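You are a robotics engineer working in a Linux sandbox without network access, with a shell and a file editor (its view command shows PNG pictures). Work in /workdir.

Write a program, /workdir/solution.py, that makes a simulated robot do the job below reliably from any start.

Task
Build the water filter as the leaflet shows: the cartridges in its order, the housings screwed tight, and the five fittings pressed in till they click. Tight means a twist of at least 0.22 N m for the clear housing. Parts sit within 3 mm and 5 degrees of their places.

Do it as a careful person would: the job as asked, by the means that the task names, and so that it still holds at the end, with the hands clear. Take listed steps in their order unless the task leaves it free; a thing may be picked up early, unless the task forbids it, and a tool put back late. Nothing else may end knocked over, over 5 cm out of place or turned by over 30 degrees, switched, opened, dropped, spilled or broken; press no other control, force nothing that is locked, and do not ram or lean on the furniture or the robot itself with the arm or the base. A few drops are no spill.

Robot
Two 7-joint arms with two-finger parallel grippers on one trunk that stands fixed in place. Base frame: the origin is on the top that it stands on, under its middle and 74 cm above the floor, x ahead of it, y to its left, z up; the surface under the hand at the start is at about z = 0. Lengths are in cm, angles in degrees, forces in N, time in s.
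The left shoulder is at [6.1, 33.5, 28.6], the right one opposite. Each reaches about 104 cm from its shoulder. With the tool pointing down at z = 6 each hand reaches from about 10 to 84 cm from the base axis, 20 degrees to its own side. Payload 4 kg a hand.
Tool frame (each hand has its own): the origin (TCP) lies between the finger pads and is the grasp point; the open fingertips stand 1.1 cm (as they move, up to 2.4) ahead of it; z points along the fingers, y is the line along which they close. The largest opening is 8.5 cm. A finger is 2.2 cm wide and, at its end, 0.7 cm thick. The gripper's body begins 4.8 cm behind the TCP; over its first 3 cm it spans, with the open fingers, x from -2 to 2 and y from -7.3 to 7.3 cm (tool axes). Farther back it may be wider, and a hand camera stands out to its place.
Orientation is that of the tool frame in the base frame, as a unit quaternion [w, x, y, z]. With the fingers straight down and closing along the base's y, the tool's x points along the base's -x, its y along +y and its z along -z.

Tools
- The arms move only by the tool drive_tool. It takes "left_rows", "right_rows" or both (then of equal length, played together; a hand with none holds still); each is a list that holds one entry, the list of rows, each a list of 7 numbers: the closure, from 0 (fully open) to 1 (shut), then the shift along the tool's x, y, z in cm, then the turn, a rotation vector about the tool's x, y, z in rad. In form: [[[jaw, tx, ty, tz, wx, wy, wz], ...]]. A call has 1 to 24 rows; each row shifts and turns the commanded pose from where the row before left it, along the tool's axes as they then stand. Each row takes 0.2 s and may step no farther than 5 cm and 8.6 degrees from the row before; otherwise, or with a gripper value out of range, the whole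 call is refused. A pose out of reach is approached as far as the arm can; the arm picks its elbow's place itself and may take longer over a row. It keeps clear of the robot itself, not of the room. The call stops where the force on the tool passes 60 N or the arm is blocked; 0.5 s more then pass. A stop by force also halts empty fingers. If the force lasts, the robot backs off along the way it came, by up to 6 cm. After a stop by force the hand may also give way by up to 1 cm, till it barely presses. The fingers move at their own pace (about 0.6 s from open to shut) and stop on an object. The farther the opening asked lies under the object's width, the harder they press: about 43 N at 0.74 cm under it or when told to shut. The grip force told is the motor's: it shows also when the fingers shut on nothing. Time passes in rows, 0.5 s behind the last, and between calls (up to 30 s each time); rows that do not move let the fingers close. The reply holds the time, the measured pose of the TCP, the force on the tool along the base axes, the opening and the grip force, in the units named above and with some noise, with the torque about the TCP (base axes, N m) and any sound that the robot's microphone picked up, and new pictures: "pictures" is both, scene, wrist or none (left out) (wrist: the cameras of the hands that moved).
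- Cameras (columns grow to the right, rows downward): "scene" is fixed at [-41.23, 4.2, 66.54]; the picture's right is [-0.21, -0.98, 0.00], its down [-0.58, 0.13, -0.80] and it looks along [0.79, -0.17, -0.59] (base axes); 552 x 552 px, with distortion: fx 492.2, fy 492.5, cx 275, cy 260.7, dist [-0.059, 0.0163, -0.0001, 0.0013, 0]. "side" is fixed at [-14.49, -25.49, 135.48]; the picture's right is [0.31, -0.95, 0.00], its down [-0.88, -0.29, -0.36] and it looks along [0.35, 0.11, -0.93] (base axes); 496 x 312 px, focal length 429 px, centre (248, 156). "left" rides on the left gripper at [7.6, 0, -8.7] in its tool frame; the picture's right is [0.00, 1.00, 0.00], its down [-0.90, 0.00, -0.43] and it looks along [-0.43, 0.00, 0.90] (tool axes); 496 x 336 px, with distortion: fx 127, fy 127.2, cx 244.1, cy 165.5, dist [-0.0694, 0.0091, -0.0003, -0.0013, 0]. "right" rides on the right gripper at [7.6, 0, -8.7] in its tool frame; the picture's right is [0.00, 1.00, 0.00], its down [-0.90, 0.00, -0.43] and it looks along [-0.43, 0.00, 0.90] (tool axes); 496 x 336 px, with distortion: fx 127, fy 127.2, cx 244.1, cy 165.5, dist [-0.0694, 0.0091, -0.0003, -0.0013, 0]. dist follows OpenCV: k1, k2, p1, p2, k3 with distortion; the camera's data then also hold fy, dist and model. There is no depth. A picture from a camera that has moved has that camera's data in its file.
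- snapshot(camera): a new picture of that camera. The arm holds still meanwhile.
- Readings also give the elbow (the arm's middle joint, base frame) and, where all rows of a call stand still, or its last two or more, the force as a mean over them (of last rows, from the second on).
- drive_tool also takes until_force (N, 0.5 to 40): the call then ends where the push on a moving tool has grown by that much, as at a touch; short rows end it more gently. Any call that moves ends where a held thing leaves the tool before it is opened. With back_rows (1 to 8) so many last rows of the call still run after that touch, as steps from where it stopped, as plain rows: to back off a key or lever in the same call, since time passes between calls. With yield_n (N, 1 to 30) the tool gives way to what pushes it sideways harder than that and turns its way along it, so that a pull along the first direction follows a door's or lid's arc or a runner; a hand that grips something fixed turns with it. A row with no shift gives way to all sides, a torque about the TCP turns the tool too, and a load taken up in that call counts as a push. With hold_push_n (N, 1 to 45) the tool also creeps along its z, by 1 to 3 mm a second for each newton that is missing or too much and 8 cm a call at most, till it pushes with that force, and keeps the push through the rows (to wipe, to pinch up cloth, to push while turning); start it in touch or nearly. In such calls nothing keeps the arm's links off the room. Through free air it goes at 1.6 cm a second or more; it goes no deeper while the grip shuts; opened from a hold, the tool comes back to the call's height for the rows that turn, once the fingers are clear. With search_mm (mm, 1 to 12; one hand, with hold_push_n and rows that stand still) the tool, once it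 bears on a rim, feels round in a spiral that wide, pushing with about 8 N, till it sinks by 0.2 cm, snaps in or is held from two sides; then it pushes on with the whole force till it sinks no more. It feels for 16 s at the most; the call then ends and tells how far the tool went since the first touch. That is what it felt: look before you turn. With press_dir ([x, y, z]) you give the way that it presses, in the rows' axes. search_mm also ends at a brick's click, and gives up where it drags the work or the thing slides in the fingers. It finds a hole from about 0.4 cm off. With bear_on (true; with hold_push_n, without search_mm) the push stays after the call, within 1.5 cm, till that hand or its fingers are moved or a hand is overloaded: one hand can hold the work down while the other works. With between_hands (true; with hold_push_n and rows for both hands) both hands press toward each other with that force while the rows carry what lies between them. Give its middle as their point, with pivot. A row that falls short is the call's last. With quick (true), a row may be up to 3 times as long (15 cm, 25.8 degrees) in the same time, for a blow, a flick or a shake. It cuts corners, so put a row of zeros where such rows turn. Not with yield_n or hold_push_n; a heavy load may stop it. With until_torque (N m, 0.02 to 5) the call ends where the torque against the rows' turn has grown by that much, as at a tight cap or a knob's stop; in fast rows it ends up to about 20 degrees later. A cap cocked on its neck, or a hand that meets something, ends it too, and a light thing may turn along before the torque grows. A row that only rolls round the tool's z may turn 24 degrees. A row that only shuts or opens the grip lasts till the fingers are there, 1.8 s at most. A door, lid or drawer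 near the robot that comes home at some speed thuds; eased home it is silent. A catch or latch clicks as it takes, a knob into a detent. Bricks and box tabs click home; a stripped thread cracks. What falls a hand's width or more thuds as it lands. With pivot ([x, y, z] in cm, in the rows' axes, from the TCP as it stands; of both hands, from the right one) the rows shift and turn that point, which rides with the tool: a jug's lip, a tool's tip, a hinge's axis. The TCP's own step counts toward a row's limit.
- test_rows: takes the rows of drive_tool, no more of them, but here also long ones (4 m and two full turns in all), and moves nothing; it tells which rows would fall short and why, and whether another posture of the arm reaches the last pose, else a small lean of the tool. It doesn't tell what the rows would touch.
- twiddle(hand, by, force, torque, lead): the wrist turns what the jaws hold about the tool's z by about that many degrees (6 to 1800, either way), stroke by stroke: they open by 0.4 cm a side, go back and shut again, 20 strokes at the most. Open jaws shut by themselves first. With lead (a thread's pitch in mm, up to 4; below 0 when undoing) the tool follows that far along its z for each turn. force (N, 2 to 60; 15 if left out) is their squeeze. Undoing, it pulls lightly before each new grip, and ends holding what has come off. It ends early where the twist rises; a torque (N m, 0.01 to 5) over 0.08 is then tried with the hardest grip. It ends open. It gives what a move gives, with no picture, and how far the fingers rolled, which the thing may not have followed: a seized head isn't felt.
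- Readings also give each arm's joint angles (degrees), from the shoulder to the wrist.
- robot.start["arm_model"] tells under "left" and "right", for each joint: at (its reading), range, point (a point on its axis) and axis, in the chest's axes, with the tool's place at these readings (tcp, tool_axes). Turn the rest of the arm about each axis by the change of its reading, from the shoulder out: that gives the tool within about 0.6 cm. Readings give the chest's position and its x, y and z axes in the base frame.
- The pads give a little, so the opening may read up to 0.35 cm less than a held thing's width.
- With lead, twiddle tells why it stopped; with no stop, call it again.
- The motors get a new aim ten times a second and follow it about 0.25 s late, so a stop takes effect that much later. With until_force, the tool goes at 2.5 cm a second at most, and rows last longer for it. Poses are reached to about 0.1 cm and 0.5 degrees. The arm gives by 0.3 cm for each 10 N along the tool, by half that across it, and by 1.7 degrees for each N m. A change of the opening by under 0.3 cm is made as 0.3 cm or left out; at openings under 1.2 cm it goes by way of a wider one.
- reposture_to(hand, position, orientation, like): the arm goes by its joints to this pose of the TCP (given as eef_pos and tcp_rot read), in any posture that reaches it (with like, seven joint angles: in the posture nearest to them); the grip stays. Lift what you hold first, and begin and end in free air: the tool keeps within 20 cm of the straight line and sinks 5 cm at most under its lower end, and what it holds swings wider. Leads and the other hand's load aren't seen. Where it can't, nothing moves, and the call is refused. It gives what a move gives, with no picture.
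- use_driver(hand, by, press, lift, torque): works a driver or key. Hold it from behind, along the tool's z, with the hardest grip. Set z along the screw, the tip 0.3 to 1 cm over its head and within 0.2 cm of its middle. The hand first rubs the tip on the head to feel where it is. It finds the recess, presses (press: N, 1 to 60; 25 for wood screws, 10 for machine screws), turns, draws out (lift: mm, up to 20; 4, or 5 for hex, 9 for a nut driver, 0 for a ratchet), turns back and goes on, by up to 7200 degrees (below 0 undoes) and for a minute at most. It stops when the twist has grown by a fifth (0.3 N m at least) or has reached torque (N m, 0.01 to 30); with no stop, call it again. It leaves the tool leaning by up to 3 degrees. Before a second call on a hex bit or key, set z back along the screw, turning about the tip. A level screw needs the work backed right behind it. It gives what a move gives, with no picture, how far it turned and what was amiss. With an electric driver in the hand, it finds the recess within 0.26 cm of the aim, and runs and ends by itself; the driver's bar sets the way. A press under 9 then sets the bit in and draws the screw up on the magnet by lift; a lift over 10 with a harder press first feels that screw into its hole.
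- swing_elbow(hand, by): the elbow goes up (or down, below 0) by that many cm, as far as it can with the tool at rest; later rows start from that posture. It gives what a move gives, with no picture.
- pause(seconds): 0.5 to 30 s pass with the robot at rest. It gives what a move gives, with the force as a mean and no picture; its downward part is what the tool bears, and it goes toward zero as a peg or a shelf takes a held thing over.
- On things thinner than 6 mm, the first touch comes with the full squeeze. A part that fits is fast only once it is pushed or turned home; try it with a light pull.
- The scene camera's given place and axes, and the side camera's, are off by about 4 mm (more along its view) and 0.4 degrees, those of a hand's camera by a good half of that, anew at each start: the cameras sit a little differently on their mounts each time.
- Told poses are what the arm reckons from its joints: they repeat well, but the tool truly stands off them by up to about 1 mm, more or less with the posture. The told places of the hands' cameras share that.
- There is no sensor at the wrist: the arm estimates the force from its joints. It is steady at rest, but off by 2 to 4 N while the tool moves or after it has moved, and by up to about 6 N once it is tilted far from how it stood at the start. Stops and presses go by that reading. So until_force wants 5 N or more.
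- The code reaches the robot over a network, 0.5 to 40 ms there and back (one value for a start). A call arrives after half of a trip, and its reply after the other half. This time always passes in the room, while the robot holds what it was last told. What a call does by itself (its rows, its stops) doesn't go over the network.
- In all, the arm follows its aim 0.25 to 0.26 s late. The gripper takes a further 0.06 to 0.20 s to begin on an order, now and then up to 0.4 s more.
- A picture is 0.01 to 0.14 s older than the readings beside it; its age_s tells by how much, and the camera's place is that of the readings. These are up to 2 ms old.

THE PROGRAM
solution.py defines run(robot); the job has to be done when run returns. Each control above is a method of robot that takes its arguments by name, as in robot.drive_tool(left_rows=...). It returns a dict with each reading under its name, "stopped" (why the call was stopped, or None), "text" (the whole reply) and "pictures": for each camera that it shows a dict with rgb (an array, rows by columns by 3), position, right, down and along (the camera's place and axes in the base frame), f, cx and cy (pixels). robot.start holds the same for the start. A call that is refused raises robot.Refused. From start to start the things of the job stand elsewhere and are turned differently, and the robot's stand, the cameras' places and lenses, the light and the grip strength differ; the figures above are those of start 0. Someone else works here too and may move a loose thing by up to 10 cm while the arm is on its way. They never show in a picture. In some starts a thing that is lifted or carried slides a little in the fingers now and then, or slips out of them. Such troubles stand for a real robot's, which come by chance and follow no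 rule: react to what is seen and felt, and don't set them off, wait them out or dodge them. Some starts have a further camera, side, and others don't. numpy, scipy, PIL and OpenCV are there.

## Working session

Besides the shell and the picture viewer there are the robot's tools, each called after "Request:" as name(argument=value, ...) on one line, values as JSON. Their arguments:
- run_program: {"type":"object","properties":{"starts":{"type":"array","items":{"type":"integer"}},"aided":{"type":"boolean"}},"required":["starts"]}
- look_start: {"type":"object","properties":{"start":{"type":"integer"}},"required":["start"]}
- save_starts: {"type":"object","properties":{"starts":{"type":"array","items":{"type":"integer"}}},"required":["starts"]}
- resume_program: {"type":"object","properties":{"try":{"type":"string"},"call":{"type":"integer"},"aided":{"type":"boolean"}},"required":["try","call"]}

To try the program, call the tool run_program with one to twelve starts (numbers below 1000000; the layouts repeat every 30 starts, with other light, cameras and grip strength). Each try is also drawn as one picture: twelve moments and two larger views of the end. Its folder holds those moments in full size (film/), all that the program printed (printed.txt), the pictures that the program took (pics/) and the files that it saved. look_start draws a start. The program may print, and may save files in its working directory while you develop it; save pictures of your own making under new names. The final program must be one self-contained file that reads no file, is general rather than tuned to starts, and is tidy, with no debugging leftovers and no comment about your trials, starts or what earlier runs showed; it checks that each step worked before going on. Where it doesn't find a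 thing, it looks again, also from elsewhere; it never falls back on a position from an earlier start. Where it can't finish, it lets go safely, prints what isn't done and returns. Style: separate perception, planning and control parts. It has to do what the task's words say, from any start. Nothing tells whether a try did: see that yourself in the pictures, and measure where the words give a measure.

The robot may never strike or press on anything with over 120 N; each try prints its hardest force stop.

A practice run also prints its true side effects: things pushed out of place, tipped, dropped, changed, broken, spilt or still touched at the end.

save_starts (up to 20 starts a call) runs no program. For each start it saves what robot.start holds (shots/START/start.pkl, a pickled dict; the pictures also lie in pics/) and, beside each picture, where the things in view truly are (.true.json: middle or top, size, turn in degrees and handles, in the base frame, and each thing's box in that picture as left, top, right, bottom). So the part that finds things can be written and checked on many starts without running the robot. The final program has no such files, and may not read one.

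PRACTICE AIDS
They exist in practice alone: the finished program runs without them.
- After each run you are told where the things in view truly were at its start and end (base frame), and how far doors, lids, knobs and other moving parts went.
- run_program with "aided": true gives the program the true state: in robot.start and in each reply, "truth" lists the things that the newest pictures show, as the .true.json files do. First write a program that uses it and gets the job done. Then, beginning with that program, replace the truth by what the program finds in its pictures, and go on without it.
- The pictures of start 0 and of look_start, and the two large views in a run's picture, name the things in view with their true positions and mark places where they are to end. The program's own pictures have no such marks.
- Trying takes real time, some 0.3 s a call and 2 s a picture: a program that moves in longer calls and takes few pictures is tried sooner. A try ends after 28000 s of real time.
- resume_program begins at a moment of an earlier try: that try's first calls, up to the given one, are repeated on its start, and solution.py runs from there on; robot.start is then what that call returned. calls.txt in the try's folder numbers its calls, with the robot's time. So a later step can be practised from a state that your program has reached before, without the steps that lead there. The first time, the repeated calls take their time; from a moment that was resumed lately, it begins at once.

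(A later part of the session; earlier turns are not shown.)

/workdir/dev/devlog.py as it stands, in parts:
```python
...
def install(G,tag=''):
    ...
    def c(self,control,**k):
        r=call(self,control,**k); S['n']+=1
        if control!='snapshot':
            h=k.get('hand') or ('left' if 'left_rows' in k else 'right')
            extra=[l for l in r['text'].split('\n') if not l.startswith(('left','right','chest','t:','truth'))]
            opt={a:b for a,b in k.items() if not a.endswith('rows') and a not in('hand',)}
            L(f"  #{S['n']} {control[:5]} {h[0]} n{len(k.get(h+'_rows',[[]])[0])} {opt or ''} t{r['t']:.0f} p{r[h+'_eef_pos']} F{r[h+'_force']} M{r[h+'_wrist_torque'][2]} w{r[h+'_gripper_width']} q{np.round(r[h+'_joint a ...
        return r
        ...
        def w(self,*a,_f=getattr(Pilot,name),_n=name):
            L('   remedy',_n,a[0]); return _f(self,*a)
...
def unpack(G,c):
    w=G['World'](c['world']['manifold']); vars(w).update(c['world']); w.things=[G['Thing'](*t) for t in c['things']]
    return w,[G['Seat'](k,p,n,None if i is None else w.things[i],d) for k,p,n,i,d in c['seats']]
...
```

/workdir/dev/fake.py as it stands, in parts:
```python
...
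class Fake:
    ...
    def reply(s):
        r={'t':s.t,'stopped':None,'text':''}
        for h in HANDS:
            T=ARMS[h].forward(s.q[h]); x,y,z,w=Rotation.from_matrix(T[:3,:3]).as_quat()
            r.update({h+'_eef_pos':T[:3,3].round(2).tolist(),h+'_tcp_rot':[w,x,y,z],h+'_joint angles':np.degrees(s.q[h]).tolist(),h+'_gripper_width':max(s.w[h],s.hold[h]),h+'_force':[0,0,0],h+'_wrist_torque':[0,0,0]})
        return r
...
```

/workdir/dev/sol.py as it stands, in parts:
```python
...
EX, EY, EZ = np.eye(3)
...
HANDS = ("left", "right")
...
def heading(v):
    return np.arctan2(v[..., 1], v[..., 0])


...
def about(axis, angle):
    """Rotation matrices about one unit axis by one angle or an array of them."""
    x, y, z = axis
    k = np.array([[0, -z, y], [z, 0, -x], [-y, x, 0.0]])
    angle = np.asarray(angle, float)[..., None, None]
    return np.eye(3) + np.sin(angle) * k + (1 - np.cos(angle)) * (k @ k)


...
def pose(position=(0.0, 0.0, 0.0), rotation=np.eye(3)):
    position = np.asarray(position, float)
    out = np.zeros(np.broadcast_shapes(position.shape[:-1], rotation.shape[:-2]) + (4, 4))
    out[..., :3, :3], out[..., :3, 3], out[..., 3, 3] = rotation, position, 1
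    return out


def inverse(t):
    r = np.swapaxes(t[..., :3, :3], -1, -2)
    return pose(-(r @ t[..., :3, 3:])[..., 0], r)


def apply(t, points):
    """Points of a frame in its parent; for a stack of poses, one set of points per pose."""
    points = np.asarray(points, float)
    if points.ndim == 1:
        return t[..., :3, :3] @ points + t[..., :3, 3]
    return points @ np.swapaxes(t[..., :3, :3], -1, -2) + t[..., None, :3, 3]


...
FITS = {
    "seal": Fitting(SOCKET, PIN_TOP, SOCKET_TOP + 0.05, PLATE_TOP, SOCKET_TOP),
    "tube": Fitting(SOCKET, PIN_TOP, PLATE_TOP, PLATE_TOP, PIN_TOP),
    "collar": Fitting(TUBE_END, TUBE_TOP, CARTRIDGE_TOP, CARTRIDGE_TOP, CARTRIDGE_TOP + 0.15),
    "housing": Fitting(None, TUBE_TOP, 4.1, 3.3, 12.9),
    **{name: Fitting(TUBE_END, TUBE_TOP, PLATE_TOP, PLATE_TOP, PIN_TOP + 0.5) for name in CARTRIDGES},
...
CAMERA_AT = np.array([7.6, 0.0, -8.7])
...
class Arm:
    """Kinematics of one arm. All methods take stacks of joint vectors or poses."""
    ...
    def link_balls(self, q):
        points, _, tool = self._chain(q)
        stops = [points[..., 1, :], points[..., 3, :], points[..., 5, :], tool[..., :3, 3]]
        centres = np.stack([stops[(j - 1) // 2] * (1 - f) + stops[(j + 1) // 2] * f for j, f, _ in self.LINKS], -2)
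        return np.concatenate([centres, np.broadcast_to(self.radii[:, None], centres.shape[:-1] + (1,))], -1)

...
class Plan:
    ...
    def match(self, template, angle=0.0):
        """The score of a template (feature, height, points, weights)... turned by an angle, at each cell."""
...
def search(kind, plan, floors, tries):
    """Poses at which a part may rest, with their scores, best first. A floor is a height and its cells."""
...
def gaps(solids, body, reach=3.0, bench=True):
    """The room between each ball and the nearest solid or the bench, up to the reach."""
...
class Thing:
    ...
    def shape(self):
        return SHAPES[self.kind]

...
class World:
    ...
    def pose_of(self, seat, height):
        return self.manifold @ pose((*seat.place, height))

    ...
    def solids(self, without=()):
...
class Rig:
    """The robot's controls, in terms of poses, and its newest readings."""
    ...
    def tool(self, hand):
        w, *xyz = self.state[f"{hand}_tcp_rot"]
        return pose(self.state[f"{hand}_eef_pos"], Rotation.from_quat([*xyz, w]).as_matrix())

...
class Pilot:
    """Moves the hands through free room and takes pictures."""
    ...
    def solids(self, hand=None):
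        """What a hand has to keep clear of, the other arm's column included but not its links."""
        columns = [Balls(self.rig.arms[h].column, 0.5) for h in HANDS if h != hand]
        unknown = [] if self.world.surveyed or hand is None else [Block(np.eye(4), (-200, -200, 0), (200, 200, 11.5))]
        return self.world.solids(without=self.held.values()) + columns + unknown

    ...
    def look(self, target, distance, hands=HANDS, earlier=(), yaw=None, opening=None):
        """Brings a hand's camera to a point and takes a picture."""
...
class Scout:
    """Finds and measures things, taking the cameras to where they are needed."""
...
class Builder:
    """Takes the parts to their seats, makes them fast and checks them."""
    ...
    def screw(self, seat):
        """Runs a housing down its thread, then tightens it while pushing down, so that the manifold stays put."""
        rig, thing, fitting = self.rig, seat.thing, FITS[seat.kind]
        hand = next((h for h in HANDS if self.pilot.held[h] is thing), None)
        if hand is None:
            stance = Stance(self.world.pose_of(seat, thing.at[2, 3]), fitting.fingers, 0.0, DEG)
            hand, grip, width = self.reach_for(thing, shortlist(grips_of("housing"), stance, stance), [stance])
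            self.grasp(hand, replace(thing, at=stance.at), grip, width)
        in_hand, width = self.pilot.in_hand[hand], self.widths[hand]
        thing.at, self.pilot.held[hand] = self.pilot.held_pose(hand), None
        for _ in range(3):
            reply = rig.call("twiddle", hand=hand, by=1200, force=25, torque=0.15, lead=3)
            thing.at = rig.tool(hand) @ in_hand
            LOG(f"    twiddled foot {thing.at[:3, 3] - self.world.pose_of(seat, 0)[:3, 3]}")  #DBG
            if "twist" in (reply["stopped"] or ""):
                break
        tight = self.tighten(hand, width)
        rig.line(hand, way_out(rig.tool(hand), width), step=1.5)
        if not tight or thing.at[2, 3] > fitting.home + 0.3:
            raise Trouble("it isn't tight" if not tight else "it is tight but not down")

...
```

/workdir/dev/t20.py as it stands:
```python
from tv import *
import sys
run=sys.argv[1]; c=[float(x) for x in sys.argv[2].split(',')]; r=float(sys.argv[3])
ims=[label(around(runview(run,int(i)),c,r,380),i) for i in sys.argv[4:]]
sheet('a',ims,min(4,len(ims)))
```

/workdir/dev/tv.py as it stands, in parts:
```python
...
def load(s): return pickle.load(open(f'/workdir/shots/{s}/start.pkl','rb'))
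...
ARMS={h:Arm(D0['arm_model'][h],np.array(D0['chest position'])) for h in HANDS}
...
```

View /workdir/v/a.png

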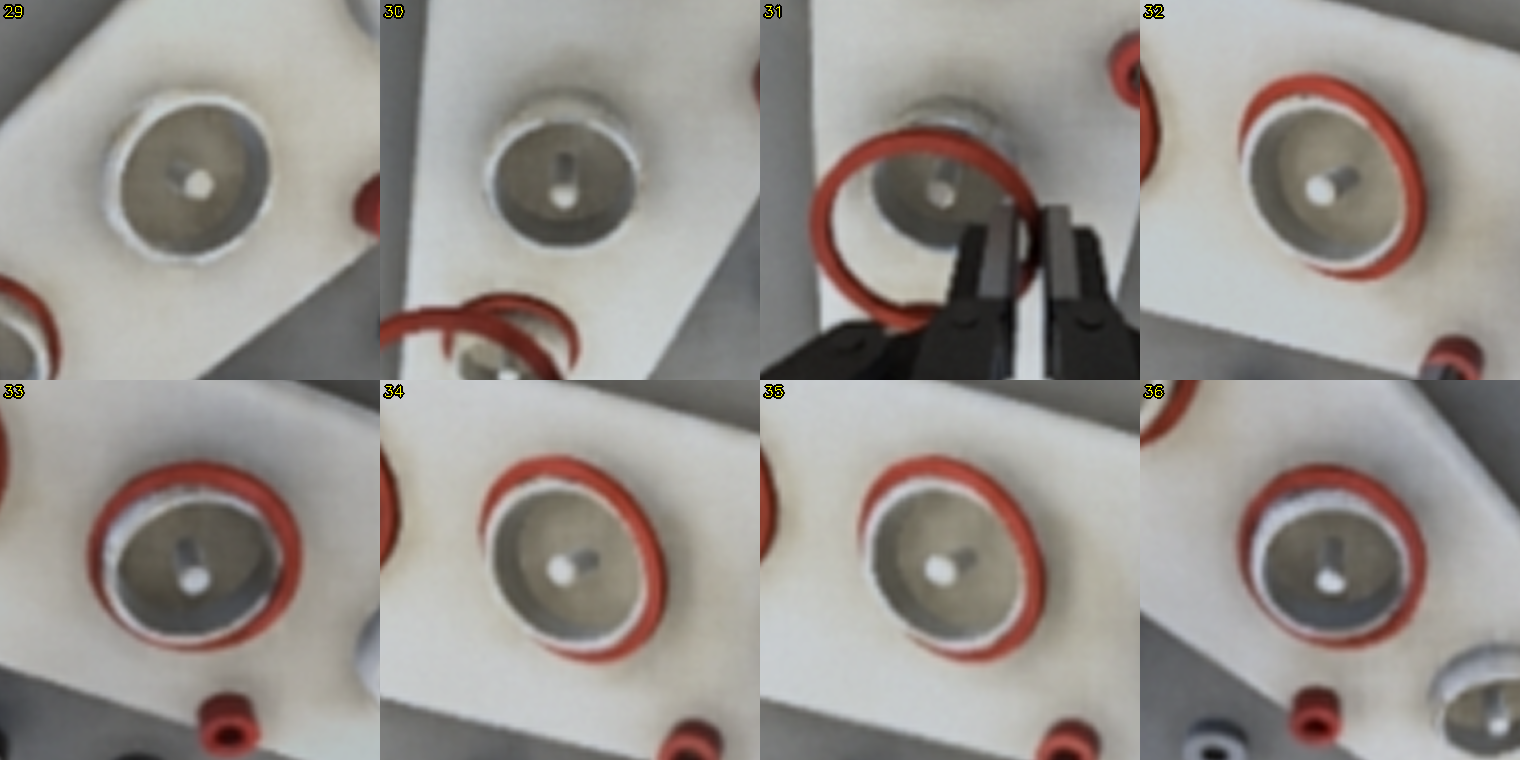

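```bash
cd /workdir/dev; cat > lg <<'E'
#!/bin/bash
# lg run from to : compact log between call numbers; 4th arg q keeps joints
python3 - "$@" <<'P'
import sys,re
run,a,b=sys.argv[1],int(sys.argv[2]),int(sys.argv[3]); mode=sys.argv[4] if len(sys.argv)>4 else ''
n=0
for l in open(f'/workdir/runs/{run}/log.txt'):
    m=re.match(r'\s+#(\d+)',l)
    if m: n=int(m[1])
    if not a<=n<=b: continue
    if 's' in mode and m and 'STOP' not in l and 'heard' not in l: continue
    if 'path cost' in l and 'p' not in mode: continue
    if 'manifold support' in l and 'm' not in mode: continue
    l=re.sub(r"stops so far: [^|]*?N( \| )?",'',l); l=re.sub(r" STOP .*",'',l)
    l=re.sub(r"stopped in row (\d+) \(\w+ hand\): ",r'!r\1 ',l).replace('the force on the tool changed by as much as was asked','touch').replace('; the commanded pose is now the measured one','')
    l=l.replace("{'until_force': ",'{uf').replace('drive ','').replace(', ',',')
    if 'q' not in mode: l=re.sub(r" q\[[^\]]*\]",'',l)
    if 'M' not in mode: l=re.sub(r" M-?[\d.]+",'',l)
    l=re.sub(r' +',' ',l).replace('[ ','[').strip()
    if 'view' in l and m: l=l.split(' eye')[0]
    print(l[:190])
P
E
chmod +x lg; ./lg 023_start2 136 175; grep -n -B3 -A2 "blocked" ../runs/023_start*/log.txt | cut -c1-260; grep -c view ../runs/023_start2/log.txt
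```

```text
#136 l n14 {uf7.0} t213 p[23.39,17.11,5.62] F[-0.5,-1.7,2.1] w5.24 !r14 touch; the commanded pose now lies on the row's line,as far along as the tool got
press push 0 short -0.02 clicks 0
#137 l n1 t213 p[23.39,17.12,5.59] F[0.1,-1.1,11.5] w5.28
press push 9 short -0.05 clicks 0
#138 l n1 t214 p[23.35,17.11,5.53] F[-2.2,-2.6,24.1] w5.35
press push 22 short -0.11 clicks 0
#139 l n1 t215 p[23.35,17.26,8.17] F[-2.2,-1.9,-0.2] w5.24
#140 l n5 t216 p[22.78,14.43,13.98] F[0.3,-0.9,0.3] w5.24
#141 l n3 t218 p[25.5,17.46,11.8] F[0.6,-1.8,-0.8] w5.24
#142 view 32 left
inspect seal score 0.30 off [-0.03 0.02 0. ] lean 0.0
#143 pause r n0 {'seconds': 0.5} t219 p[42.45,-16.43,24.11] F[-0.6,0.7,0.9] w5.28
SEAT 2 the seal of socket 3 call 143 t 219 cpu 18
#144 l n7 t221 p[43.56,29.96,7.67] F[1.2,-1.0,0.2] w2.23
#145 view 33 left
locate seal score 0.65 newest 0.59 lean 0 at [36.39 32.85 1.85] moved [-0.04 -0.04 0. ]
#146 l n3 t223 p[35.71,35.46,8.35] F[1.4,-0.7,-0.8] w2.23
#147 view 34 left
locate seal score 0.68 newest 0.70 lean 0 at [36.45 32.78 1.85] moved [0.06 -0.07 0. ]
take seal left cost 4.8 pitch 0 width 0.65 open 2.2 via None
#148 l n1 t224 p[35.76,35.44,8.12] F[0.4,-0.6,-1.4] w2.23
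#149 l n6 {uf8.0} t226 p[35.72,35.41,5.19] F[-0.7,-1.8,2.3] w2.23
#150 l n5 {uf8.0} t227 p[35.79,35.38,4.22] F[0.8,-0.3,0.4] w2.23
#151 l n1 t228 p[35.78,35.38,4.19] F[0.7,-0.2,0.2] w0.68
grasp width 0.68 of 0.65 error [-0.03 -0.06 -0.1 ] force [0.7 -0.2 0.2] grip 52.5
#152 l n4 t230 p[35.74,35.43,8.7] F[0.0,-0.6,-0.3] w0.0 !r4 the held thing left the tool
PRINT the seal of socket 3: the part slipped as it was lifted
#153 l n2 t231 p[35.76,35.42,13.74] F[-0.8,-0.6,-0.3] w0.0
#154 l n2 t232 p[38.18,36.9,16.82] F[0.3,-1.3,-0.5] w0.0
#155 view 35 left
#156 l n4 t235 p[46.69,27.0,10.61] F[0.5,-0.9,-0.5] w0.0
#157 view 36 left
#158 l n5 t239 p[44.24,33.93,7.48] F[-0.9,-1.6,0.5] w2.21
#159 view 37 left
locate seal score 0.65 newest 0.59 lean 0 at [36.43 32.97 1.85] moved [-0.01 -0.01 0. ]
#160 l n3 t240 p[34.35,34.95,8.45] F[1.1,-2.2,0.0] w2.21
#161 view 38 left
locate seal score 0.70 newest 0.74 lean 0 at [36.51 32.93 1.85] moved [0.09 -0.04 0. ]
take seal left cost 4.8 pitch 0 width 0.65 open 2.2 via None
#162 l n1 t242 p[34.57,34.93,8.28] F[0.6,-1.2,0.0] w2.21
#163 l n6 {uf8.0} t244 p[34.59,34.8,5.21] F[0.9,-1.0,0.6] w2.21
#164 l n5 {uf8.0} t245 p[34.6,34.91,4.15] F[0.0,-1.9,1.3] w2.21
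#165 l n1 t246 p[34.6,34.91,4.15] F[-0.1,-1.8,1.4] w0.68
grasp width 0.68 of 0.65 error [-0.04 0. -0.06] force [-0.1 -1.8 1.4] grip 52.1
#166 l n4 t248 p[34.62,34.89,8.66] F[0.8,-0.5,-0.2] w0.68
#167 l n8 t249 p[34.98,33.22,13.99] F[1.1,-0.8,0.7] w0.0 !r2 the held thing left the tool
PRINT the seal of socket 3: the left arm was stopped on its way: !r2 the held thing left the tool
#168 l n2 t250 p[34.95,33.2,18.98] F[0.9,-1.8,1.0] w0.0
#169 l n2 t251 p[36.42,35.74,16.81] F[1.2,-0.4,1.1] w0.0
#170 view 39 left
#171 l n8 t254 p[41.21,44.82,11.32] F[-0.2,-0.6,-0.4] w0.0
#172 view 40 left
#173 l n7 t258 p[31.71,37.53,10.37] F[1.6,-1.7,0.7] w0.0
#174 view 41 left
#175 l n10 t262 p[12.83,10.25,11.53] F[2.0,-1.5,0.4] w0.0
../runs/023_start0/log.txt-1002-  #597 drive r n1  t1164 p[27.82, -8.32, 13.86] F[0.2, -2.5, -0.7] M-0.06 w5.17 q[44, 18, -6, 122, 3, 41, -52] stops so far: 1, the hardest at 60 N 
../runs/023_start0/log.txt-1003-     path cost 0.2 rows 1 miss 0.17 qerr 0.9 swivel -3 cpu 314
../runs/023_start0/log.txt-1004-  #598 view 210 right eye [35.17 -8.32 22.46]
../runs/023_start0/log.txt:1005:  #599 drive l n7  t1170 p[5.16, 53.29, 9.26] F[-1.1, -0.3, -0.6] M0.04 w5.2 q[-47, 41, 67, 130, -34, 60, -69] the left forearm leant on something, up to 53 N | hardest press of base, trunk or arm so far: 49 N | stops so far: 2,
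../runs/023_start0/log.txt:1006:PRINT the seal of socket 3: the left arm was stopped on its way: stopped in row 7 (left hand): the arm was blocked (forearm on something outside); the commanded pose is now the measured one
../runs/023_start0/log.txt-1007-  #600 drive r n10  t1172 p[67.21, -27.76, 16.74] F[-0.9, -0.3, 0.7] M-0.13 w5.17 q[-3, 50, -18, 58, 14, 74, 47] hardest press of base, trunk or arm so far: 49 N | stops so far: 2, the hardest at 60 N 
../runs/023_start0/log.txt-1008-     path cost 2.6 rows 10 miss 0.12 qerr 1.5 swivel -15 cpu 317
--
../runs/023_start2/log.txt-672-  #386 drive r n16  t711 p[-6.89, -37.29, 18.29] F[-0.4, 0.5, -0.7] M-0.01 w5.28 q[110, 16, -76, 134, 2, 60, -129]  
../runs/023_start2/log.txt-673-     path cost 8.6 rows 16 miss 0.16 qerr 0.4 swivel -20 cpu 143
../runs/023_start2/log.txt-674-  #387 view 130 right eye [ -5.91 -28.91  26.7 ]
../runs/023_start2/log.txt:675:  #388 drive r n23  t718 p[50.63, -25.39, 26.56] F[-1.0, -0.2, -1.1] M-0.07 w5.28 q[-23, 40, -88, 116, 80, 88, -111] the right upper arm leant on something, up to 47 N | hardest press of base, trunk or arm so far: 34 N | stops so
../runs/023_start2/log.txt:676:PRINT the seal of socket 3: the right arm was stopped on its way: stopped in row 20 (right hand): the arm was blocked (upper arm on something outside); the commanded pose is now the measured one
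../runs/023_start2/log.txt-677-  #389 drive r n6  t720 p[33.6, -23.46, 16.65] F[-0.1, 0.1, -0.6] M-0.02 w5.28 q[-12, 45, -78, 117, 50, 86, -151] hardest press of base, trunk or arm so far: 34 N | stops so far: 1 
../runs/023_start2/log.txt-678-     path cost 11.4 rows 6 miss 0.05 qerr 0.3 swivel -49 cpu 145
193
```

```bash
cd /workdir/dev; ./lg 023_start2 38 135 s; ls -la --time-style=full-iso ../runs/023_start0 ../runs/023_start2 | cut -c30-
```

```text
SEAT 0 the seal of socket 1 call 41 t 90 cpu 14
locate seal score 0.72 newest 0.66 lean 0 at [36.38 23.87 1.85] moved [-0.13 0.06 0. ]
locate seal score 0.67 newest 0.58 lean 0 at [36.4 23.89 1.85] moved [0.02 0.02 0. ]
take seal right cost 4.8 pitch 0 width 0.65 open 2.2 via None
grasp width 0.68 of 0.65 error [-0.02 -0.05 -0.07] force [-0.1 0.8 -0.3] grip 52.9
in hand 0.18 free 0.00 change [-0.06 0. 0.18] pitch 4.0 width 0.68
in hand 0.00 free 0.00 change [0. -0. -0.] pitch -0.0 width 0.68
mouth support 0.82 off axis [0.01 0. ] singles [0. -0.05]0.89 [-0. 0.05]0.85 [-0.01 0.03]0.88
lined up [0.06 0.03 5.21] lean 0.3
entered False [-0.07 -0.02 4.31] force [-0.5 -0.3 0.1]
down [-0.07 -0.03 4.31] force [-0.5 -0.3 0.1] tips 4.43
#68 r n14 {uf7.0} t124 p[23.33,25.85,6.75] F[-1.0,1.1,1.3] w5.28 !r10 touch; the commanded pose now lies on the row's line,as far along as the tool got
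press push 0 short 1.38 clicks 0
press push 5 short 1.30 clicks 0
press push 10 short 1.24 clicks 0
press push 14 short 1.12 clicks 0
press push 18 short 1.08 clicks 0
press push 25 short 1.05 clicks 0
press push 34 short 1.03 clicks 0
#75 r n1 t131 p[23.42,26.31,6.51] F[-0.5,0.0,2.5] w5.33 !r1 the held thing left the tool
#82 r n14 {uf7.0} t143 p[23.29,25.81,6.67] F[-1.3,0.0,1.8] w5.28 !r9 touch; the commanded pose now lies on the row's line,as far along as the tool got
press push 0 short 1.30 clicks 0
press push 5 short 1.20 clicks 0
press push 7 short 1.07 clicks 0
press push 13 short 0.91 clicks 0
press push 16 short 0.76 clicks 0
press push 23 short 0.70 clicks 0
press push 17 short -0.07 clicks 0
press push 24 short -0.08 clicks 0
#90 r n1 t150 p[23.35,25.82,6.87] F[-0.4,-0.3,1.3] w4.44 !r1 the held thing left the tool
inspect seal score 0.26 off [-0.03 0.04 0. ] lean 0.0
SEAT 1 the seal of socket 2 call 94 t 154 cpu 16
locate seal score 0.66 newest 0.59 lean 0 at [36.3 41.76 1.85] moved [-0.14 -0.31 0. ]
locate seal score 0.63 newest 0.63 lean 0 at [36.32 41.81 1.85] moved [0.02 0.05 0. ]
take seal left cost 5.2 pitch 0 width 0.65 open 2.2 via None
grasp width 0.68 of 0.65 error [-0.04 -0.04 -0.03] force [2.3 -1.3 0.8] grip 51.7
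in hand 0.46 free 0.62 change [-0.1 0. 0.04] pitch -2.6 width 0.68
in hand 0.39 free 0.58 change [-0.12 0. 0.15] pitch -3.2 width 0.68
mouth support 0.82 off axis [-0.01 0. ] singles [-0. 0.]0.80 [0.01 -0.01]0.89 [-0. 0.05]0.84
lined up [-0.01 0.04 5.15] lean 0.1
entered False [0.03 -0.04 4.25] force [0.6 0.6 1.2]
down [0.04 -0.03 4.25] force [0.6 0.6 1.2] tips 4.41
#121 l n14 {uf7.0} t190 p[22.67,17.16,6.76] F[2.6,-0.8,0.1] w5.28 !r9 touch; the commanded pose now lies on the row's line,as far along as the tool got
press push 0 short 1.21 clicks 0
press push 9 short 1.14 clicks 0
press push 12 short 0.80 clicks 0
press push 25 short 0.69 clicks 0
press push 33 short 0.62 clicks 0
press push 39 short 0.13 clicks 0
press push 37 short -0.10 clicks 0
press push 45 short -0.14 clicks 0
press push 58 short -0.16 clicks 0
#130 l n2 t200 p[22.52,17.26,8.3] F[-0.7,-0.7,-1.7] w5.24 !r2 the held thing left the tool


4096 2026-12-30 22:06:16.411182577 +0000 .
4096 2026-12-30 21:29:24.025532222 +0000 ..
4085 1970-01-01 00:00:00.000000000 +0000 calls.txt
4096 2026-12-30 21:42:21.691122063 +0000 ckpt
4096 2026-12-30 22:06:16.359182575 +0000 film
1952 1970-01-01 00:00:00.000000000 +0000 film.png
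0170 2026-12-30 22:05:37.325020365 +0000 log.txt
0480 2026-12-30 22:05:37.293503623 +0000 pics
1318 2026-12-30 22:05:37.325020365 +0000 printed.txt
2491 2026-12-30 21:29:22.730430275 +0000 solution.py
4096 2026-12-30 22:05:37.319180928 +0000 views



4096 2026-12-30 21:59:46.843166146 +0000 .
4096 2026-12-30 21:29:24.025532222 +0000 ..
1927 1970-01-01 00:00:00.000000000 +0000 calls.txt
4096 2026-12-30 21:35:12.739512511 +0000 ckpt
4096 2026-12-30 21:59:46.775166143 +0000 film
4674 1970-01-01 00:00:00.000000000 +0000 film.png
1708 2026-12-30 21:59:12.939164716 +0000 log.txt
0480 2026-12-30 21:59:12.871380393 +0000 pics
1319 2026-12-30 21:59:12.939164716 +0000 printed.txt
2491 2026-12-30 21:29:24.029801205 +0000 solution.py
4096 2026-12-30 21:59:12.939164716 +0000 views
```

```bash
cd /workdir/dev; python3 t20.py 023_start2 34,32.5,2 10 33 34 35 37 38 39 40 41
```

```text
(no output)
```

View /workdir/v/a.png

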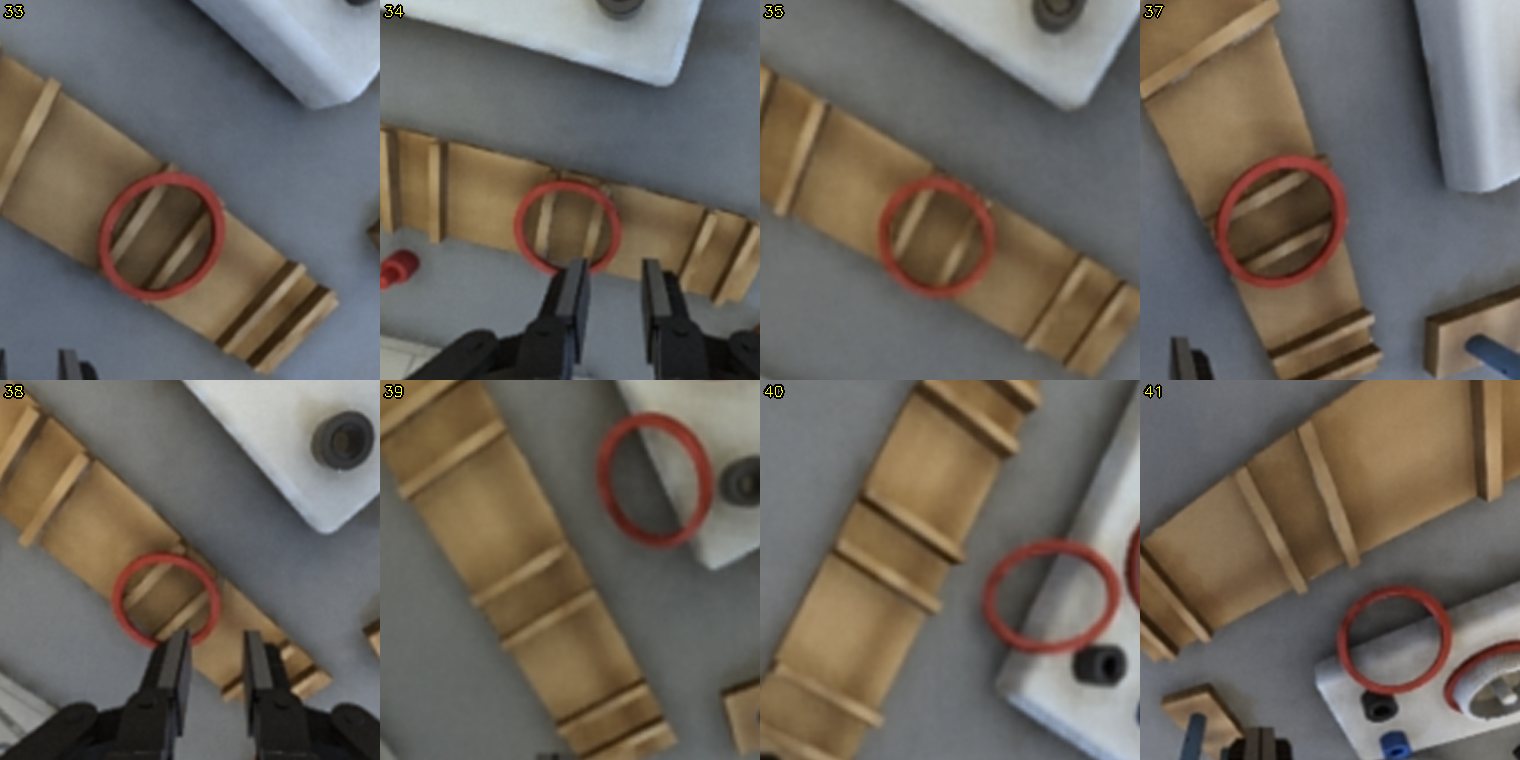

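```bash
cd /workdir/dev; cat > t21.py <<'E'
from tv import *
import devlog
G=vars(sol)
for run,h,q in (('023_start0','left',[-47,41,67,130,-34,60,-69]),('023_start2','right',[-23,40,-88,116,80,88,-111])):
    c=pickle.load(open(sorted(glob.glob(f'/workdir/runs/{run}/ckpt/*'))[-1],'rb')); w,seats=devlog.unpack(G,c)
    arm=Arm(c['state']['arm_model'][h],np.array(c['state']['chest position']))
    b=arm.link_balls(np.radians(q)); print(run,'manifold',w.manifold[:3,3],np.degrees(heading(w.manifold[:3,0])),'leaflet',apply(inverse(w.room),w.leaflet[:3,3]))
    print(np.c_[b,apply(inverse(w.room),b[:,:3])[:,:2],gaps(w.solids(),b,20)])
E
python3 t21.py; sed -n 1003,1005p ../runs/023_start0/log.txt | cut -c1-100;  grep " l n" ../runs/023_start0/log.txt | grep -B2 "#599" | cut -c1-150; grep "path cost" ../runs/023_start*/log.txt | awk '{print $10}' | sort -n | tail -30 | tr '\n' ' '
```

```text
023_start0 manifold [ 32.46 -13.93  -0.  ] -45.00473516325936 leaflet [-6.81 25.79  0.  ]
[[  5.61  33.37  28.59   6.   -52.36  14.14  17.93]
 [  9.38  37.52  34.86   5.2  -52.65  19.74  20.  ]
 [ 12.77  41.26  40.51   4.9  -52.91  24.79  15.31]
 [ 16.16  45.    46.16   4.9  -53.17  29.83  10.27]
 [ 19.93  49.16  52.43   5.   -53.45  35.43   4.57]
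 [ 24.45  54.14  59.96   6.6  -53.8   42.15  -3.75]
 [ 18.87  57.16  53.86   4.9  -59.87  40.33  -0.23]
 [ 14.49  59.54  49.06   4.4  -64.64  38.9    1.7 ]
 [  9.91  62.02  44.04   4.3  -69.63  37.4    3.3 ]
 [  4.54  64.93  38.15   5.6  -75.49  35.65   3.75]
 [  4.63  62.66  32.39   4.2  -73.81  34.11   6.69]
 [  4.7   61.07  28.36   4.   -72.64  33.04   7.96]
 [  4.76  59.71  24.91   4.   -71.63  32.12   8.88]]
023_start2 manifold [23.3  16.96 -0.  ] -90.04086209297529 leaflet [ 0.9 26.9  0. ]
[[  5.79 -33.49  28.58   6.    50.04 -18.44   7.46]
 [ 10.63 -35.68  35.11   5.2   52.31 -13.64   5.99]
 [ 14.99 -37.65  40.99   4.9   54.36  -9.32   4.24]
 [ 19.34 -39.62  46.86   4.9   56.41  -5.     2.19]
 [ 24.18 -41.81  53.39   5.    58.68  -0.2   -0.18]
 [ 29.99 -44.43  61.23   6.6   61.41   5.56  -4.51]
 [ 30.86 -36.21  58.2    4.9   53.2    6.57   5.4 ]
 [ 31.55 -29.75  55.83   4.4   46.75   7.37  12.35]
 [ 32.27 -22.99  53.35   4.3   40.01   8.21  19.19]
 [ 33.11 -15.06  50.43   5.6   32.09   9.19  20.  ]
 [ 36.58 -17.07  45.71   4.2   34.16  12.62  20.  ]
 [ 39.   -18.47  42.41   4.    35.61  15.02  20.  ]
 [ 41.08 -19.67  39.58   4.    36.85  17.08  20.  ]]
     path cost 0.2 rows 1 miss 0.17 qerr 0.9 swivel -3 cpu 314
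  #598 view 210 right eye [35.17 -8.32 22.46]
  #599 drive l n7  t1170 p[5.16, 53.29, 9.26] F[-1.1, -0.3, -0.6] M0.04 w5.2 q[-47, 41, 67, 130, -34
  #565 drive l n23  t1093 p[-7.11, 34.05, 5.99] F[-0.5, 0.5, 2.2] M0.06 w5.2 q[3, -43, 162, 130, 23, 54, -162] stops so far: 1, the hardest at 60 N 
  #575 drive l n18  t1125 p[23.53, 47.63, 19.15] F[-1.6, 0.1, 2.2] M0.06 w5.2 q[12, -8, 78, 138, -20, 47, -100] stops so far: 1, the hardest at 60 N 
  #599 drive l n7  t1170 p[5.16, 53.29, 9.26] F[-1.1, -0.3, -0.6] M0.04 w5.2 q[-47, 41, 67, 130, -34, 60, -69] the left forearm leant on something, up
6.8 7.0 7.5 7.6 7.7 7.9 8.0 9.1 9.4 9.6 9.7 10.3 11.9 12.5 12.6 14.4 15.9 19.4 21.5 22.6 23.1 23.4 24.7 26.8 27.1 28.0 28.9 29.6 29.7 55.5 
```

View /workdir/runs/023_start2/film.png

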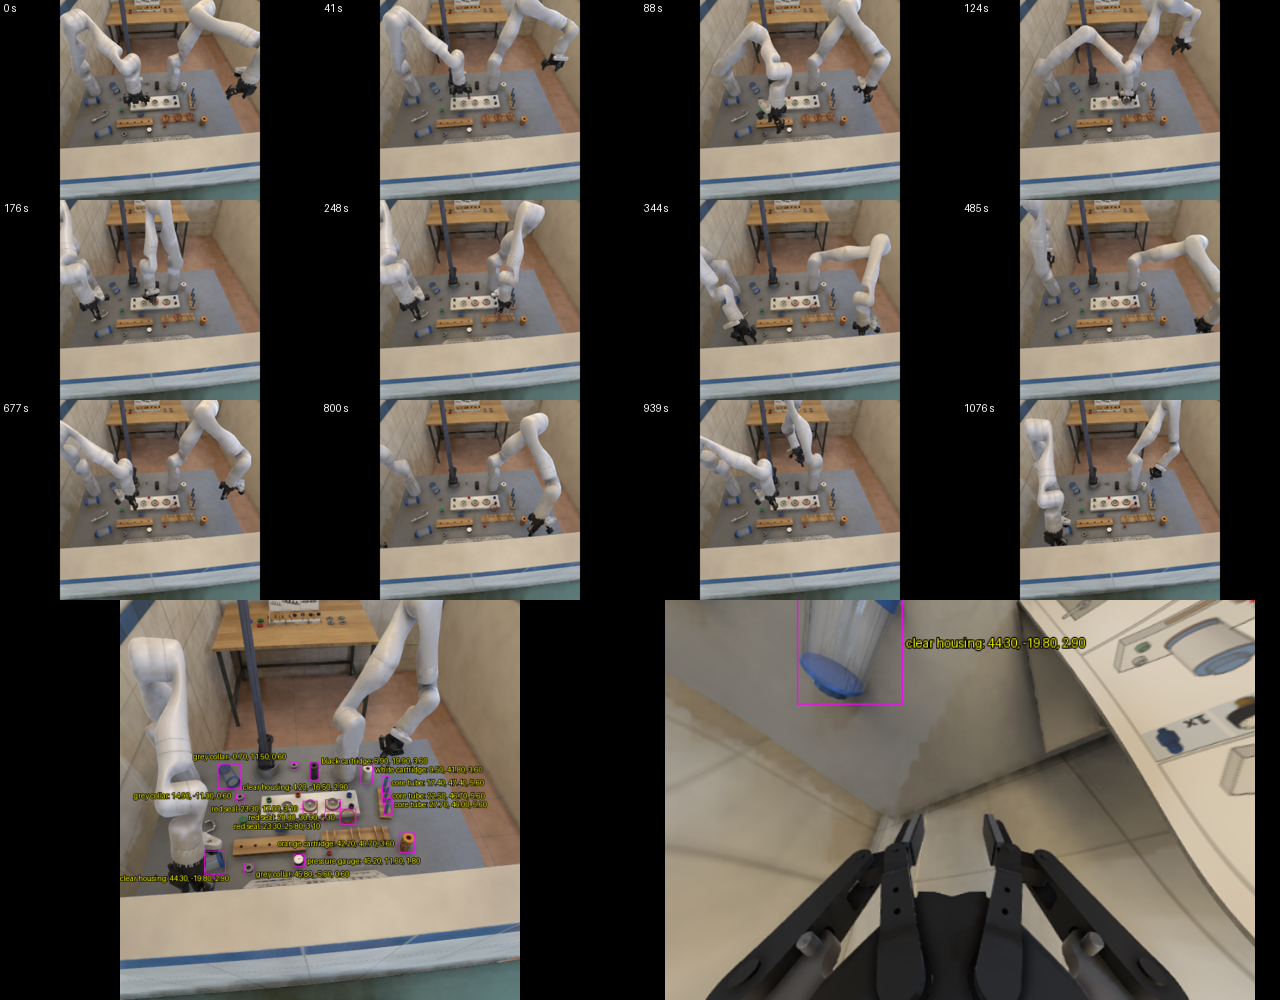

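```bash
cd /workdir/dev; cat > t22.py <<'E'
import re,glob,sys,numpy as np
for f in sorted(glob.glob('/workdir/runs/'+sys.argv[1]+'_start*/log.txt')):
    last={};prev={}; h=None
    errs=[]
    for l in open(f):
        m=re.match(r'\s+#(\d+) (\w+) (\w) n(\d+).* p(\[.*?\]).* q(\[.*?\])',l)
        if m: h=m[3]; prev[h]=last.get(h); last[h]=(m[1],m[5],m[6].replace(' ',''),m[2])
        m=re.search(r'rows (\d+) miss ([\d.]+) qerr ([\d.]+) swivel (\S+)',l)
        if m:
            errs.append(float(m[3]))
            if float(m[3])>9: print(f[-9],h,last[h][0],'rows',m[1],'miss',m[2],'qerr',m[3],'sw',m[4],prev[h][2],'->',last[h][2])
    print(len(errs),np.percentile(errs,[50,75,90,95]))
E
python3 t22.py 023; python3 -c "
from tv import *
print(np.degrees(ARMS['left'].limits))"; grep -c remedy ../runs/023*/log.txt;  grep remedy ../runs/023*/log.txt | awk '{print $3}' | sort | uniq -c
```

```text
0 l 32 rows 43 miss 0.10 qerr 9.7 sw -6 [102,0,36,110,-7,79,-31] -> [112,10,35,134,-26,57,121]
0 l 200 rows 3 miss 0.08 qerr 14.4 sw -40 [96,59,76,83,-57,82,16] -> [86,49,56,95,-45,62,45]
0 r 321 rows 8 miss 0.18 qerr 27.1 sw 17 [54,36,-7,79,4,66,-61] -> [120,32,33,95,-19,58,-141]
0 r 385 rows 8 miss 0.13 qerr 24.7 sw 18 [57,35,-2,80,1,65,-59] -> [121,32,35,95,-21,59,-139]
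0 l 387 rows 11 miss 0.13 qerr 22.6 sw 4 [-120,47,-20,132,-27,36,158] -> [-40,8,-26,132,-3,62,15]
0 r 491 rows 8 miss 0.08 qerr 23.4 sw 15 [54,35,-7,80,4,65,-62] -> [117,32,29,95,-18,58,-142]
0 l 493 rows 9 miss 0.15 qerr 15.9 sw 4 [-96,32,-5,131,5,39,116] -> [-32,6,-35,134,14,62,-12]
0 l 507 rows 18 miss 0.13 qerr 28.9 sw 0 [16,-85,-66,138,-46,99,-50] -> [-23,0,2,135,0,45,84]
0 r 523 rows 9 miss 0.26 qerr 9.6 sw 6 [63,13,8,125,-12,63,-78] -> [108,30,14,94,-9,57,-150]
0 l 533 rows 10 miss 0.16 qerr 29.7 sw -4 [8,9,-19,130,4,64,-30] -> [100,29,10,139,-8,35,-143]
0 l 536 rows 13 miss 0.15 qerr 9.1 sw 92 [63,0,39,120,0,60,-88] -> [31,-85,83,133,60,98,14]
245 [0.7  1.1  2.76 6.6 ]
2 l 144 rows 7 miss 0.07 qerr 26.8 sw 21 [51,23,-3,125,18,51,52] -> [-21,35,-36,117,32,38,114]
2 r 203 rows 22 miss 0.24 qerr 10.3 sw -5 [17,38,34,101,-28,49,59] -> [154,6,-23,134,-8,60,-141]
2 r 207 rows 24 miss 0.25 qerr 12.6 sw -15 [154,6,-23,134,-8,60,-141] -> [0,32,-26,126,-18,-18,2]
2 r 215 rows 7 miss 0.16 qerr 19.4 sw 17 [28,17,22,112,-8,52,-32] -> [101,25,41,127,-6,54,-115]
2 l 264 rows 12 miss 0.07 qerr 28.0 sw 44 [-24,-29,-166,121,-1,72,-21] -> [-46,33,-100,118,34,72,47]
2 r 277 rows 20 miss 0.19 qerr 11.9 sw -12 [113,17,-74,133,4,60,-161] -> [13,39,-18,95,15,48,-97]
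2 l 441 rows 16 miss 0.07 qerr 55.5 sw 63 [138,31,-19,121,5,72,-71] -> [137,-46,68,121,42,83,32]
2 l 481 rows 12 miss 0.19 qerr 29.6 sw 10 [141,30,-13,121,4,72,-37] -> [112,-9,82,121,10,61,80]
2 r 496 rows 7 miss 0.08 qerr 9.4 sw 26 [-133,-38,-132,121,-29,-2,-76] -> [-150,-42,-144,83,-48,70,-71]
2 l 513 rows 8 miss 0.33 qerr 12.5 sw -2 [124,-50,158,75,20,60,60] -> [82,-1,137,119,0,60,95]
2 r 524 rows 17 miss 0.15 qerr 21.5 sw 13 [-102,-32,-136,99,-26,59,-86] -> [0,-22,-149,129,-13,55,-108]
2 l 539 rows 20 miss 0.17 qerr 23.1 sw 13 [-16,47,16,77,-14,58,-56] -> [-116,33,-21,134,22,39,106]
232 [0.75 1.6  4.28 8.63]
[[-175.  175.]
 [-126.  126.]
 [-175.  175.]
 [   2.  145.]
 [-175.  175.]
 [-117.  117.]
 [-175.  175.]]
../runs/023_start0/log.txt:17
../runs/023_start2/log.txt:71
     24 clear_other
     31 go_aside
     24 raise_elbow
      9 reposture
```

```bash
cd /workdir/dev; ./lg 023_start2 66 91 | grep -v "^press" | cut -c1-100; ./lg 023_start2 121 130 | grep -v "^press"| cut -c1-100
```

```text
#66 r n11 {uf8.0} t120 p[23.31,25.81,8.72] F[0.0,0.3,0.6] w5.28
#67 r n5 {uf8.0} t122 p[23.28,25.76,7.65] F[-0.1,0.3,0.6] w5.28
#68 r n14 {uf7.0} t124 p[23.33,25.85,6.75] F[-1.0,1.1,1.3] w5.28 !r10 touch; the commanded pose now 
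#69 r n1 t125 p[23.34,25.92,6.67] F[-0.8,0.6,6.7] w5.33
#70 r n1 t126 p[23.37,25.96,6.61] F[-1.2,-0.5,11.0] w5.35
#71 r n1 t127 p[23.4,26.14,6.49] F[-0.1,1.7,14.9] w5.35
#72 r n1 t128 p[23.4,26.16,6.45] F[-1.1,-0.4,19.7] w5.4
#73 r n1 t128 p[23.43,26.2,6.42] F[-1.7,-0.7,26.1] w5.44
#74 r n1 t130 p[23.43,26.24,6.4] F[-3.2,-5.3,34.9] w5.56
#75 r n1 t131 p[23.42,26.31,6.51] F[-0.5,0.0,2.5] w5.33 !r1 the held thing left the tool
#76 r n1 t132 p[23.4,26.24,7.58] F[-0.6,1.0,-1.0] w5.28
#77 r n5 t133 p[23.33,25.81,14.32] F[-0.8,0.8,0.1] w5.28
#78 r n11 t136 p[23.33,25.81,14.2] F[-1.0,-0.2,-0.3] w5.28
#79 r n1 t137 p[23.32,25.73,13.86] F[-1.2,0.0,-1.2] w5.28
#80 r n11 {uf8.0} t139 p[23.32,25.78,8.81] F[-0.8,0.5,0.4] w5.28
#81 r n5 {uf8.0} t141 p[23.28,25.77,7.58] F[-1.1,1.5,0.6] w5.28
#82 r n14 {uf7.0} t143 p[23.29,25.81,6.67] F[-1.3,0.0,1.8] w5.28 !r9 touch; the commanded pose now l
#83 r n1 t144 p[23.49,25.79,6.57] F[-0.1,-1.6,6.4] w5.33
#84 r n1 t145 p[23.54,25.84,6.44] F[-0.4,-1.6,9.2] w5.33
#85 r n1 t146 p[23.56,25.91,6.28] F[0.2,-3.6,14.8] w5.35
#86 r n1 t147 p[23.57,25.93,6.13] F[-1.0,-4.1,18.2] w5.35
#87 r n1 t148 p[23.5,25.96,6.07] F[-1.9,-6.7,24.7] w5.44
#88 r n1 t148 p[23.49,26.02,5.3] F[-1.7,-3.3,19.0] w5.35
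#89 r n1 t149 p[23.49,26.02,5.29] F[-2.5,-6.3,25.8] w5.4
#90 r n1 t150 p[23.35,25.82,6.87] F[-0.4,-0.3,1.3] w4.44 !r1 the held thing left the tool
#91 r n5 t152 p[23.37,25.79,14.26] F[-0.2,-1.2,-0.2] w5.28
#121 l n14 {uf7.0} t190 p[22.67,17.16,6.76] F[2.6,-0.8,0.1] w5.28 !r9 touch; the commanded pose now 
#122 l n1 t190 p[22.7,17.22,6.69] F[1.4,0.4,9.0] w5.35
#123 l n1 t191 p[22.69,17.24,6.35] F[1.6,2.6,12.5] w5.4
#124 l n1 t192 p[22.66,17.24,6.24] F[0.5,2.7,25.5] w5.28
#125 l n1 t194 p[22.69,17.17,6.17] F[0.0,0.9,33.5] w5.35
#126 l n1 t195 p[22.61,17.11,5.68] F[-1.4,-1.2,39.3] w6.65
#127 l n1 t196 p[22.68,17.09,5.45] F[0.1,-1.9,37.3] w5.35
#128 l n1 t197 p[22.68,17.11,5.41] F[-0.7,1.2,45.3] w5.47
#129 l n1 t199 p[22.66,17.13,5.39] F[-1.1,2.7,57.6] w5.52
#130 l n2 t200 p[22.52,17.26,8.3] F[-0.7,-0.7,-1.7] w5.24 !r2 the held thing left the tool
```

```bash
cd /workdir/dev; cat > dry.py <<'E'
"""dry run of the control flow on the kinematic stand-in, perception stubbed"""
from fake import *
import devlog,sys
G=vars(sol)
f=sorted(glob.glob(f'/workdir/runs/{sys.argv[1]}/ckpt/00*'))[0]; c=pickle.load(open(f,'rb'))
r=Fake(0); r.start.update(c['state']); r.q={h:np.radians(c['state'][h+'_joint angles']) for h in HANDS}
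for h in HANDS: ARMS[h]=Arm(c['state']['arm_model'][h],np.array(c['state']['chest position']))
r.twiddle=lambda **k:{**r.reply(),'stopped':'twist'}
rig=Rig(r); rig.mounts=c['mounts']; world,seats=devlog.unpack(G,c); pilot=Pilot(rig,world); scout=Scout(rig,pilot,world); b=Builder(rig,pilot,scout,world)
sol.LOG=lambda *a:None
class V:
    def __init__(s,e): s.eye=e
N=[0,0]
def view(h): N[1]+=1; return V(apply(rig.tool(h),CAMERA_AT))
pilot.view=view; scout.locate=lambda t,v:None; scout.track_manifold=lambda v:0; scout.dbg_pose=lambda *a:0
scout.mouth=lambda seat,v:world.pose_of(seat,0.)[:3,3]; b.check_grip=lambda *a:None; b.holding=lambda h:True
def insp(seat,views=None): pilot.look(world.pose_of(seat,FITS[seat.kind].home)[:3,3]+seat.thing.shape.middle,17); seat.thing.at=pose(world.pose_of(seat,FITS[seat.kind].home)[:3,3],about(EZ,heading(seat.thing.at[:3,0])))
b.inspect=insp; sol.facing=lambda k,at,v:at
pr=b.press
def press(seat): pr(seat); rig.clicks+=1; return True
b.press=press; ti=b.tighten; b.tighten=lambda *a:(ti(*a),True)[1]
sc=b.screw
def screw(seat):
    try: sc(seat)
    except Trouble as e:
        if 'not down' not in str(e): raise
b.screw=screw
call=rig.call
def cc(*a,**k): N[0]+=1; return call(*a,**k)
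rig.call=cc
for name in ('raise_elbow','clear_other','go_aside','reposture'):
    def w(self,*a,_f=getattr(Pilot,name),_n=name): print(_n[:5],end=' '); return _f(self,*a)
    setattr(Pilot,name,w)
for s in seats:
    t=time.process_time(); n=N[:]; t0=r.t; b.install(s); print(s.kind,f'cpu {time.process_time()-t:.0f} calls {N[0]-n[0]} pics {N[1]-n[1]} t {r.t-t0:.0f}',end=' | ')
E
time python3 dry.py 023_start0; time python3 dry.py 023_start2
```

```text
the seal of socket 1: the hand has no room there
putting the seal aside: there is no place to put it down
the seal of socket 1: the hand has no room there
putting the seal aside: there is no place to put it down
the seal of socket 1: the hand has no room there
putting the seal aside: there is no place to put it down
the seal of socket 1: the hand has no room there
putting the seal aside: there is no place to put it down
the seal of socket 1: the hand has no room there
putting the seal aside: there is no place to put it down
the seal of socket 1: the hand has no room there
putting the seal aside: there is no place to put it down
the seal of socket 1: the hand has no room there
putting the seal aside: there is no place to put it down
the seal of socket 1: the hand has no room there
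putting the seal aside: there is no place to put it down
the seal of socket 1: the hand has no room there
putting the seal aside: there is no place to put it down
the seal of socket 1: the hand has no room there
putting the seal aside: there is no place to put it down
the seal of socket 1: the hand has no room there
putting the seal aside: there is no place to put it down
the seal of socket 1: the hand has no room there
putting the seal aside: there is no place to put it down
the seal of socket 1: the hand has no room there
putting the seal aside: there is no place to put it down
the seal of socket 1: the hand has no room there
putting the seal aside: there is no place to put it down
the seal of socket 1: the hand has no room there
putting the seal aside: there is no place to put it down
the seal of socket 1: the hand has no room there
putting the seal aside: there is no place to put it down
the seal of socket 1: the hand has no room there
putting the seal aside: there is no place to put it down
the seal of socket 1: the hand has no room there
putting the seal aside: there is no place to put it down
the seal of socket 1: the hand has no room there
putting the seal aside: there is no place to put it down
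the seal of socket 1: the hand has no room there
putting the seal aside: there is no place to put it down
the seal of socket 1: the hand has no room there
putting the seal aside: there is no place to put it down
the seal of socket 1: the hand has no room there
putting the seal aside: there is no place to put it down
the seal of socket 1: the hand has no room there
putting the seal aside: there is no place to put it down
the seal of socket 1: the hand has no room there
putting the seal aside: there is no place to put it downTraceback (most recent call last):
  File "/workdir/dev/dry.py", line 35, in <module>
    t=time.process_time(); n=N[:]; t0=r.t; b.install(s); print(s.kind,f'cpu {time.process_time()-t:.0f} calls {N[0]-n[0]} pics {N[1]-n[1]} t {r.t-t0:.0f}',end=' | ')
                                           ~~~~~~~~~^^^
  File "/workdir/dev/sol.py", line 2051, in install
    raise Trouble(f"{seat.name} could not be put in")
sol.Trouble: the seal of socket 1 could not be put in

real	0m10.420s
user	0m13.150s
sys	0m0.488s
Traceback (most recent call last):
  File "/workdir/dev/dry.py", line 35, in <module>
    t=time.process_time(); n=N[:]; t0=r.t; b.install(s); print(s.kind,f'cpu {time.process_time()-t:.0f} calls {N[0]-n[0]} pics {N[1]-n[1]} t {r.t-t0:.0f}',end=' | ')
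                                           ~~~~~~~~~^^^
  File "/workdir/dev/sol.py", line 2051, in install
    raise Trouble(f"{seat.name} could not be put in")
sol.Trouble: the seal of socket 1 could not be put in

real	0m5.967s
user	0m5.854s
sys	0m0.199s
```

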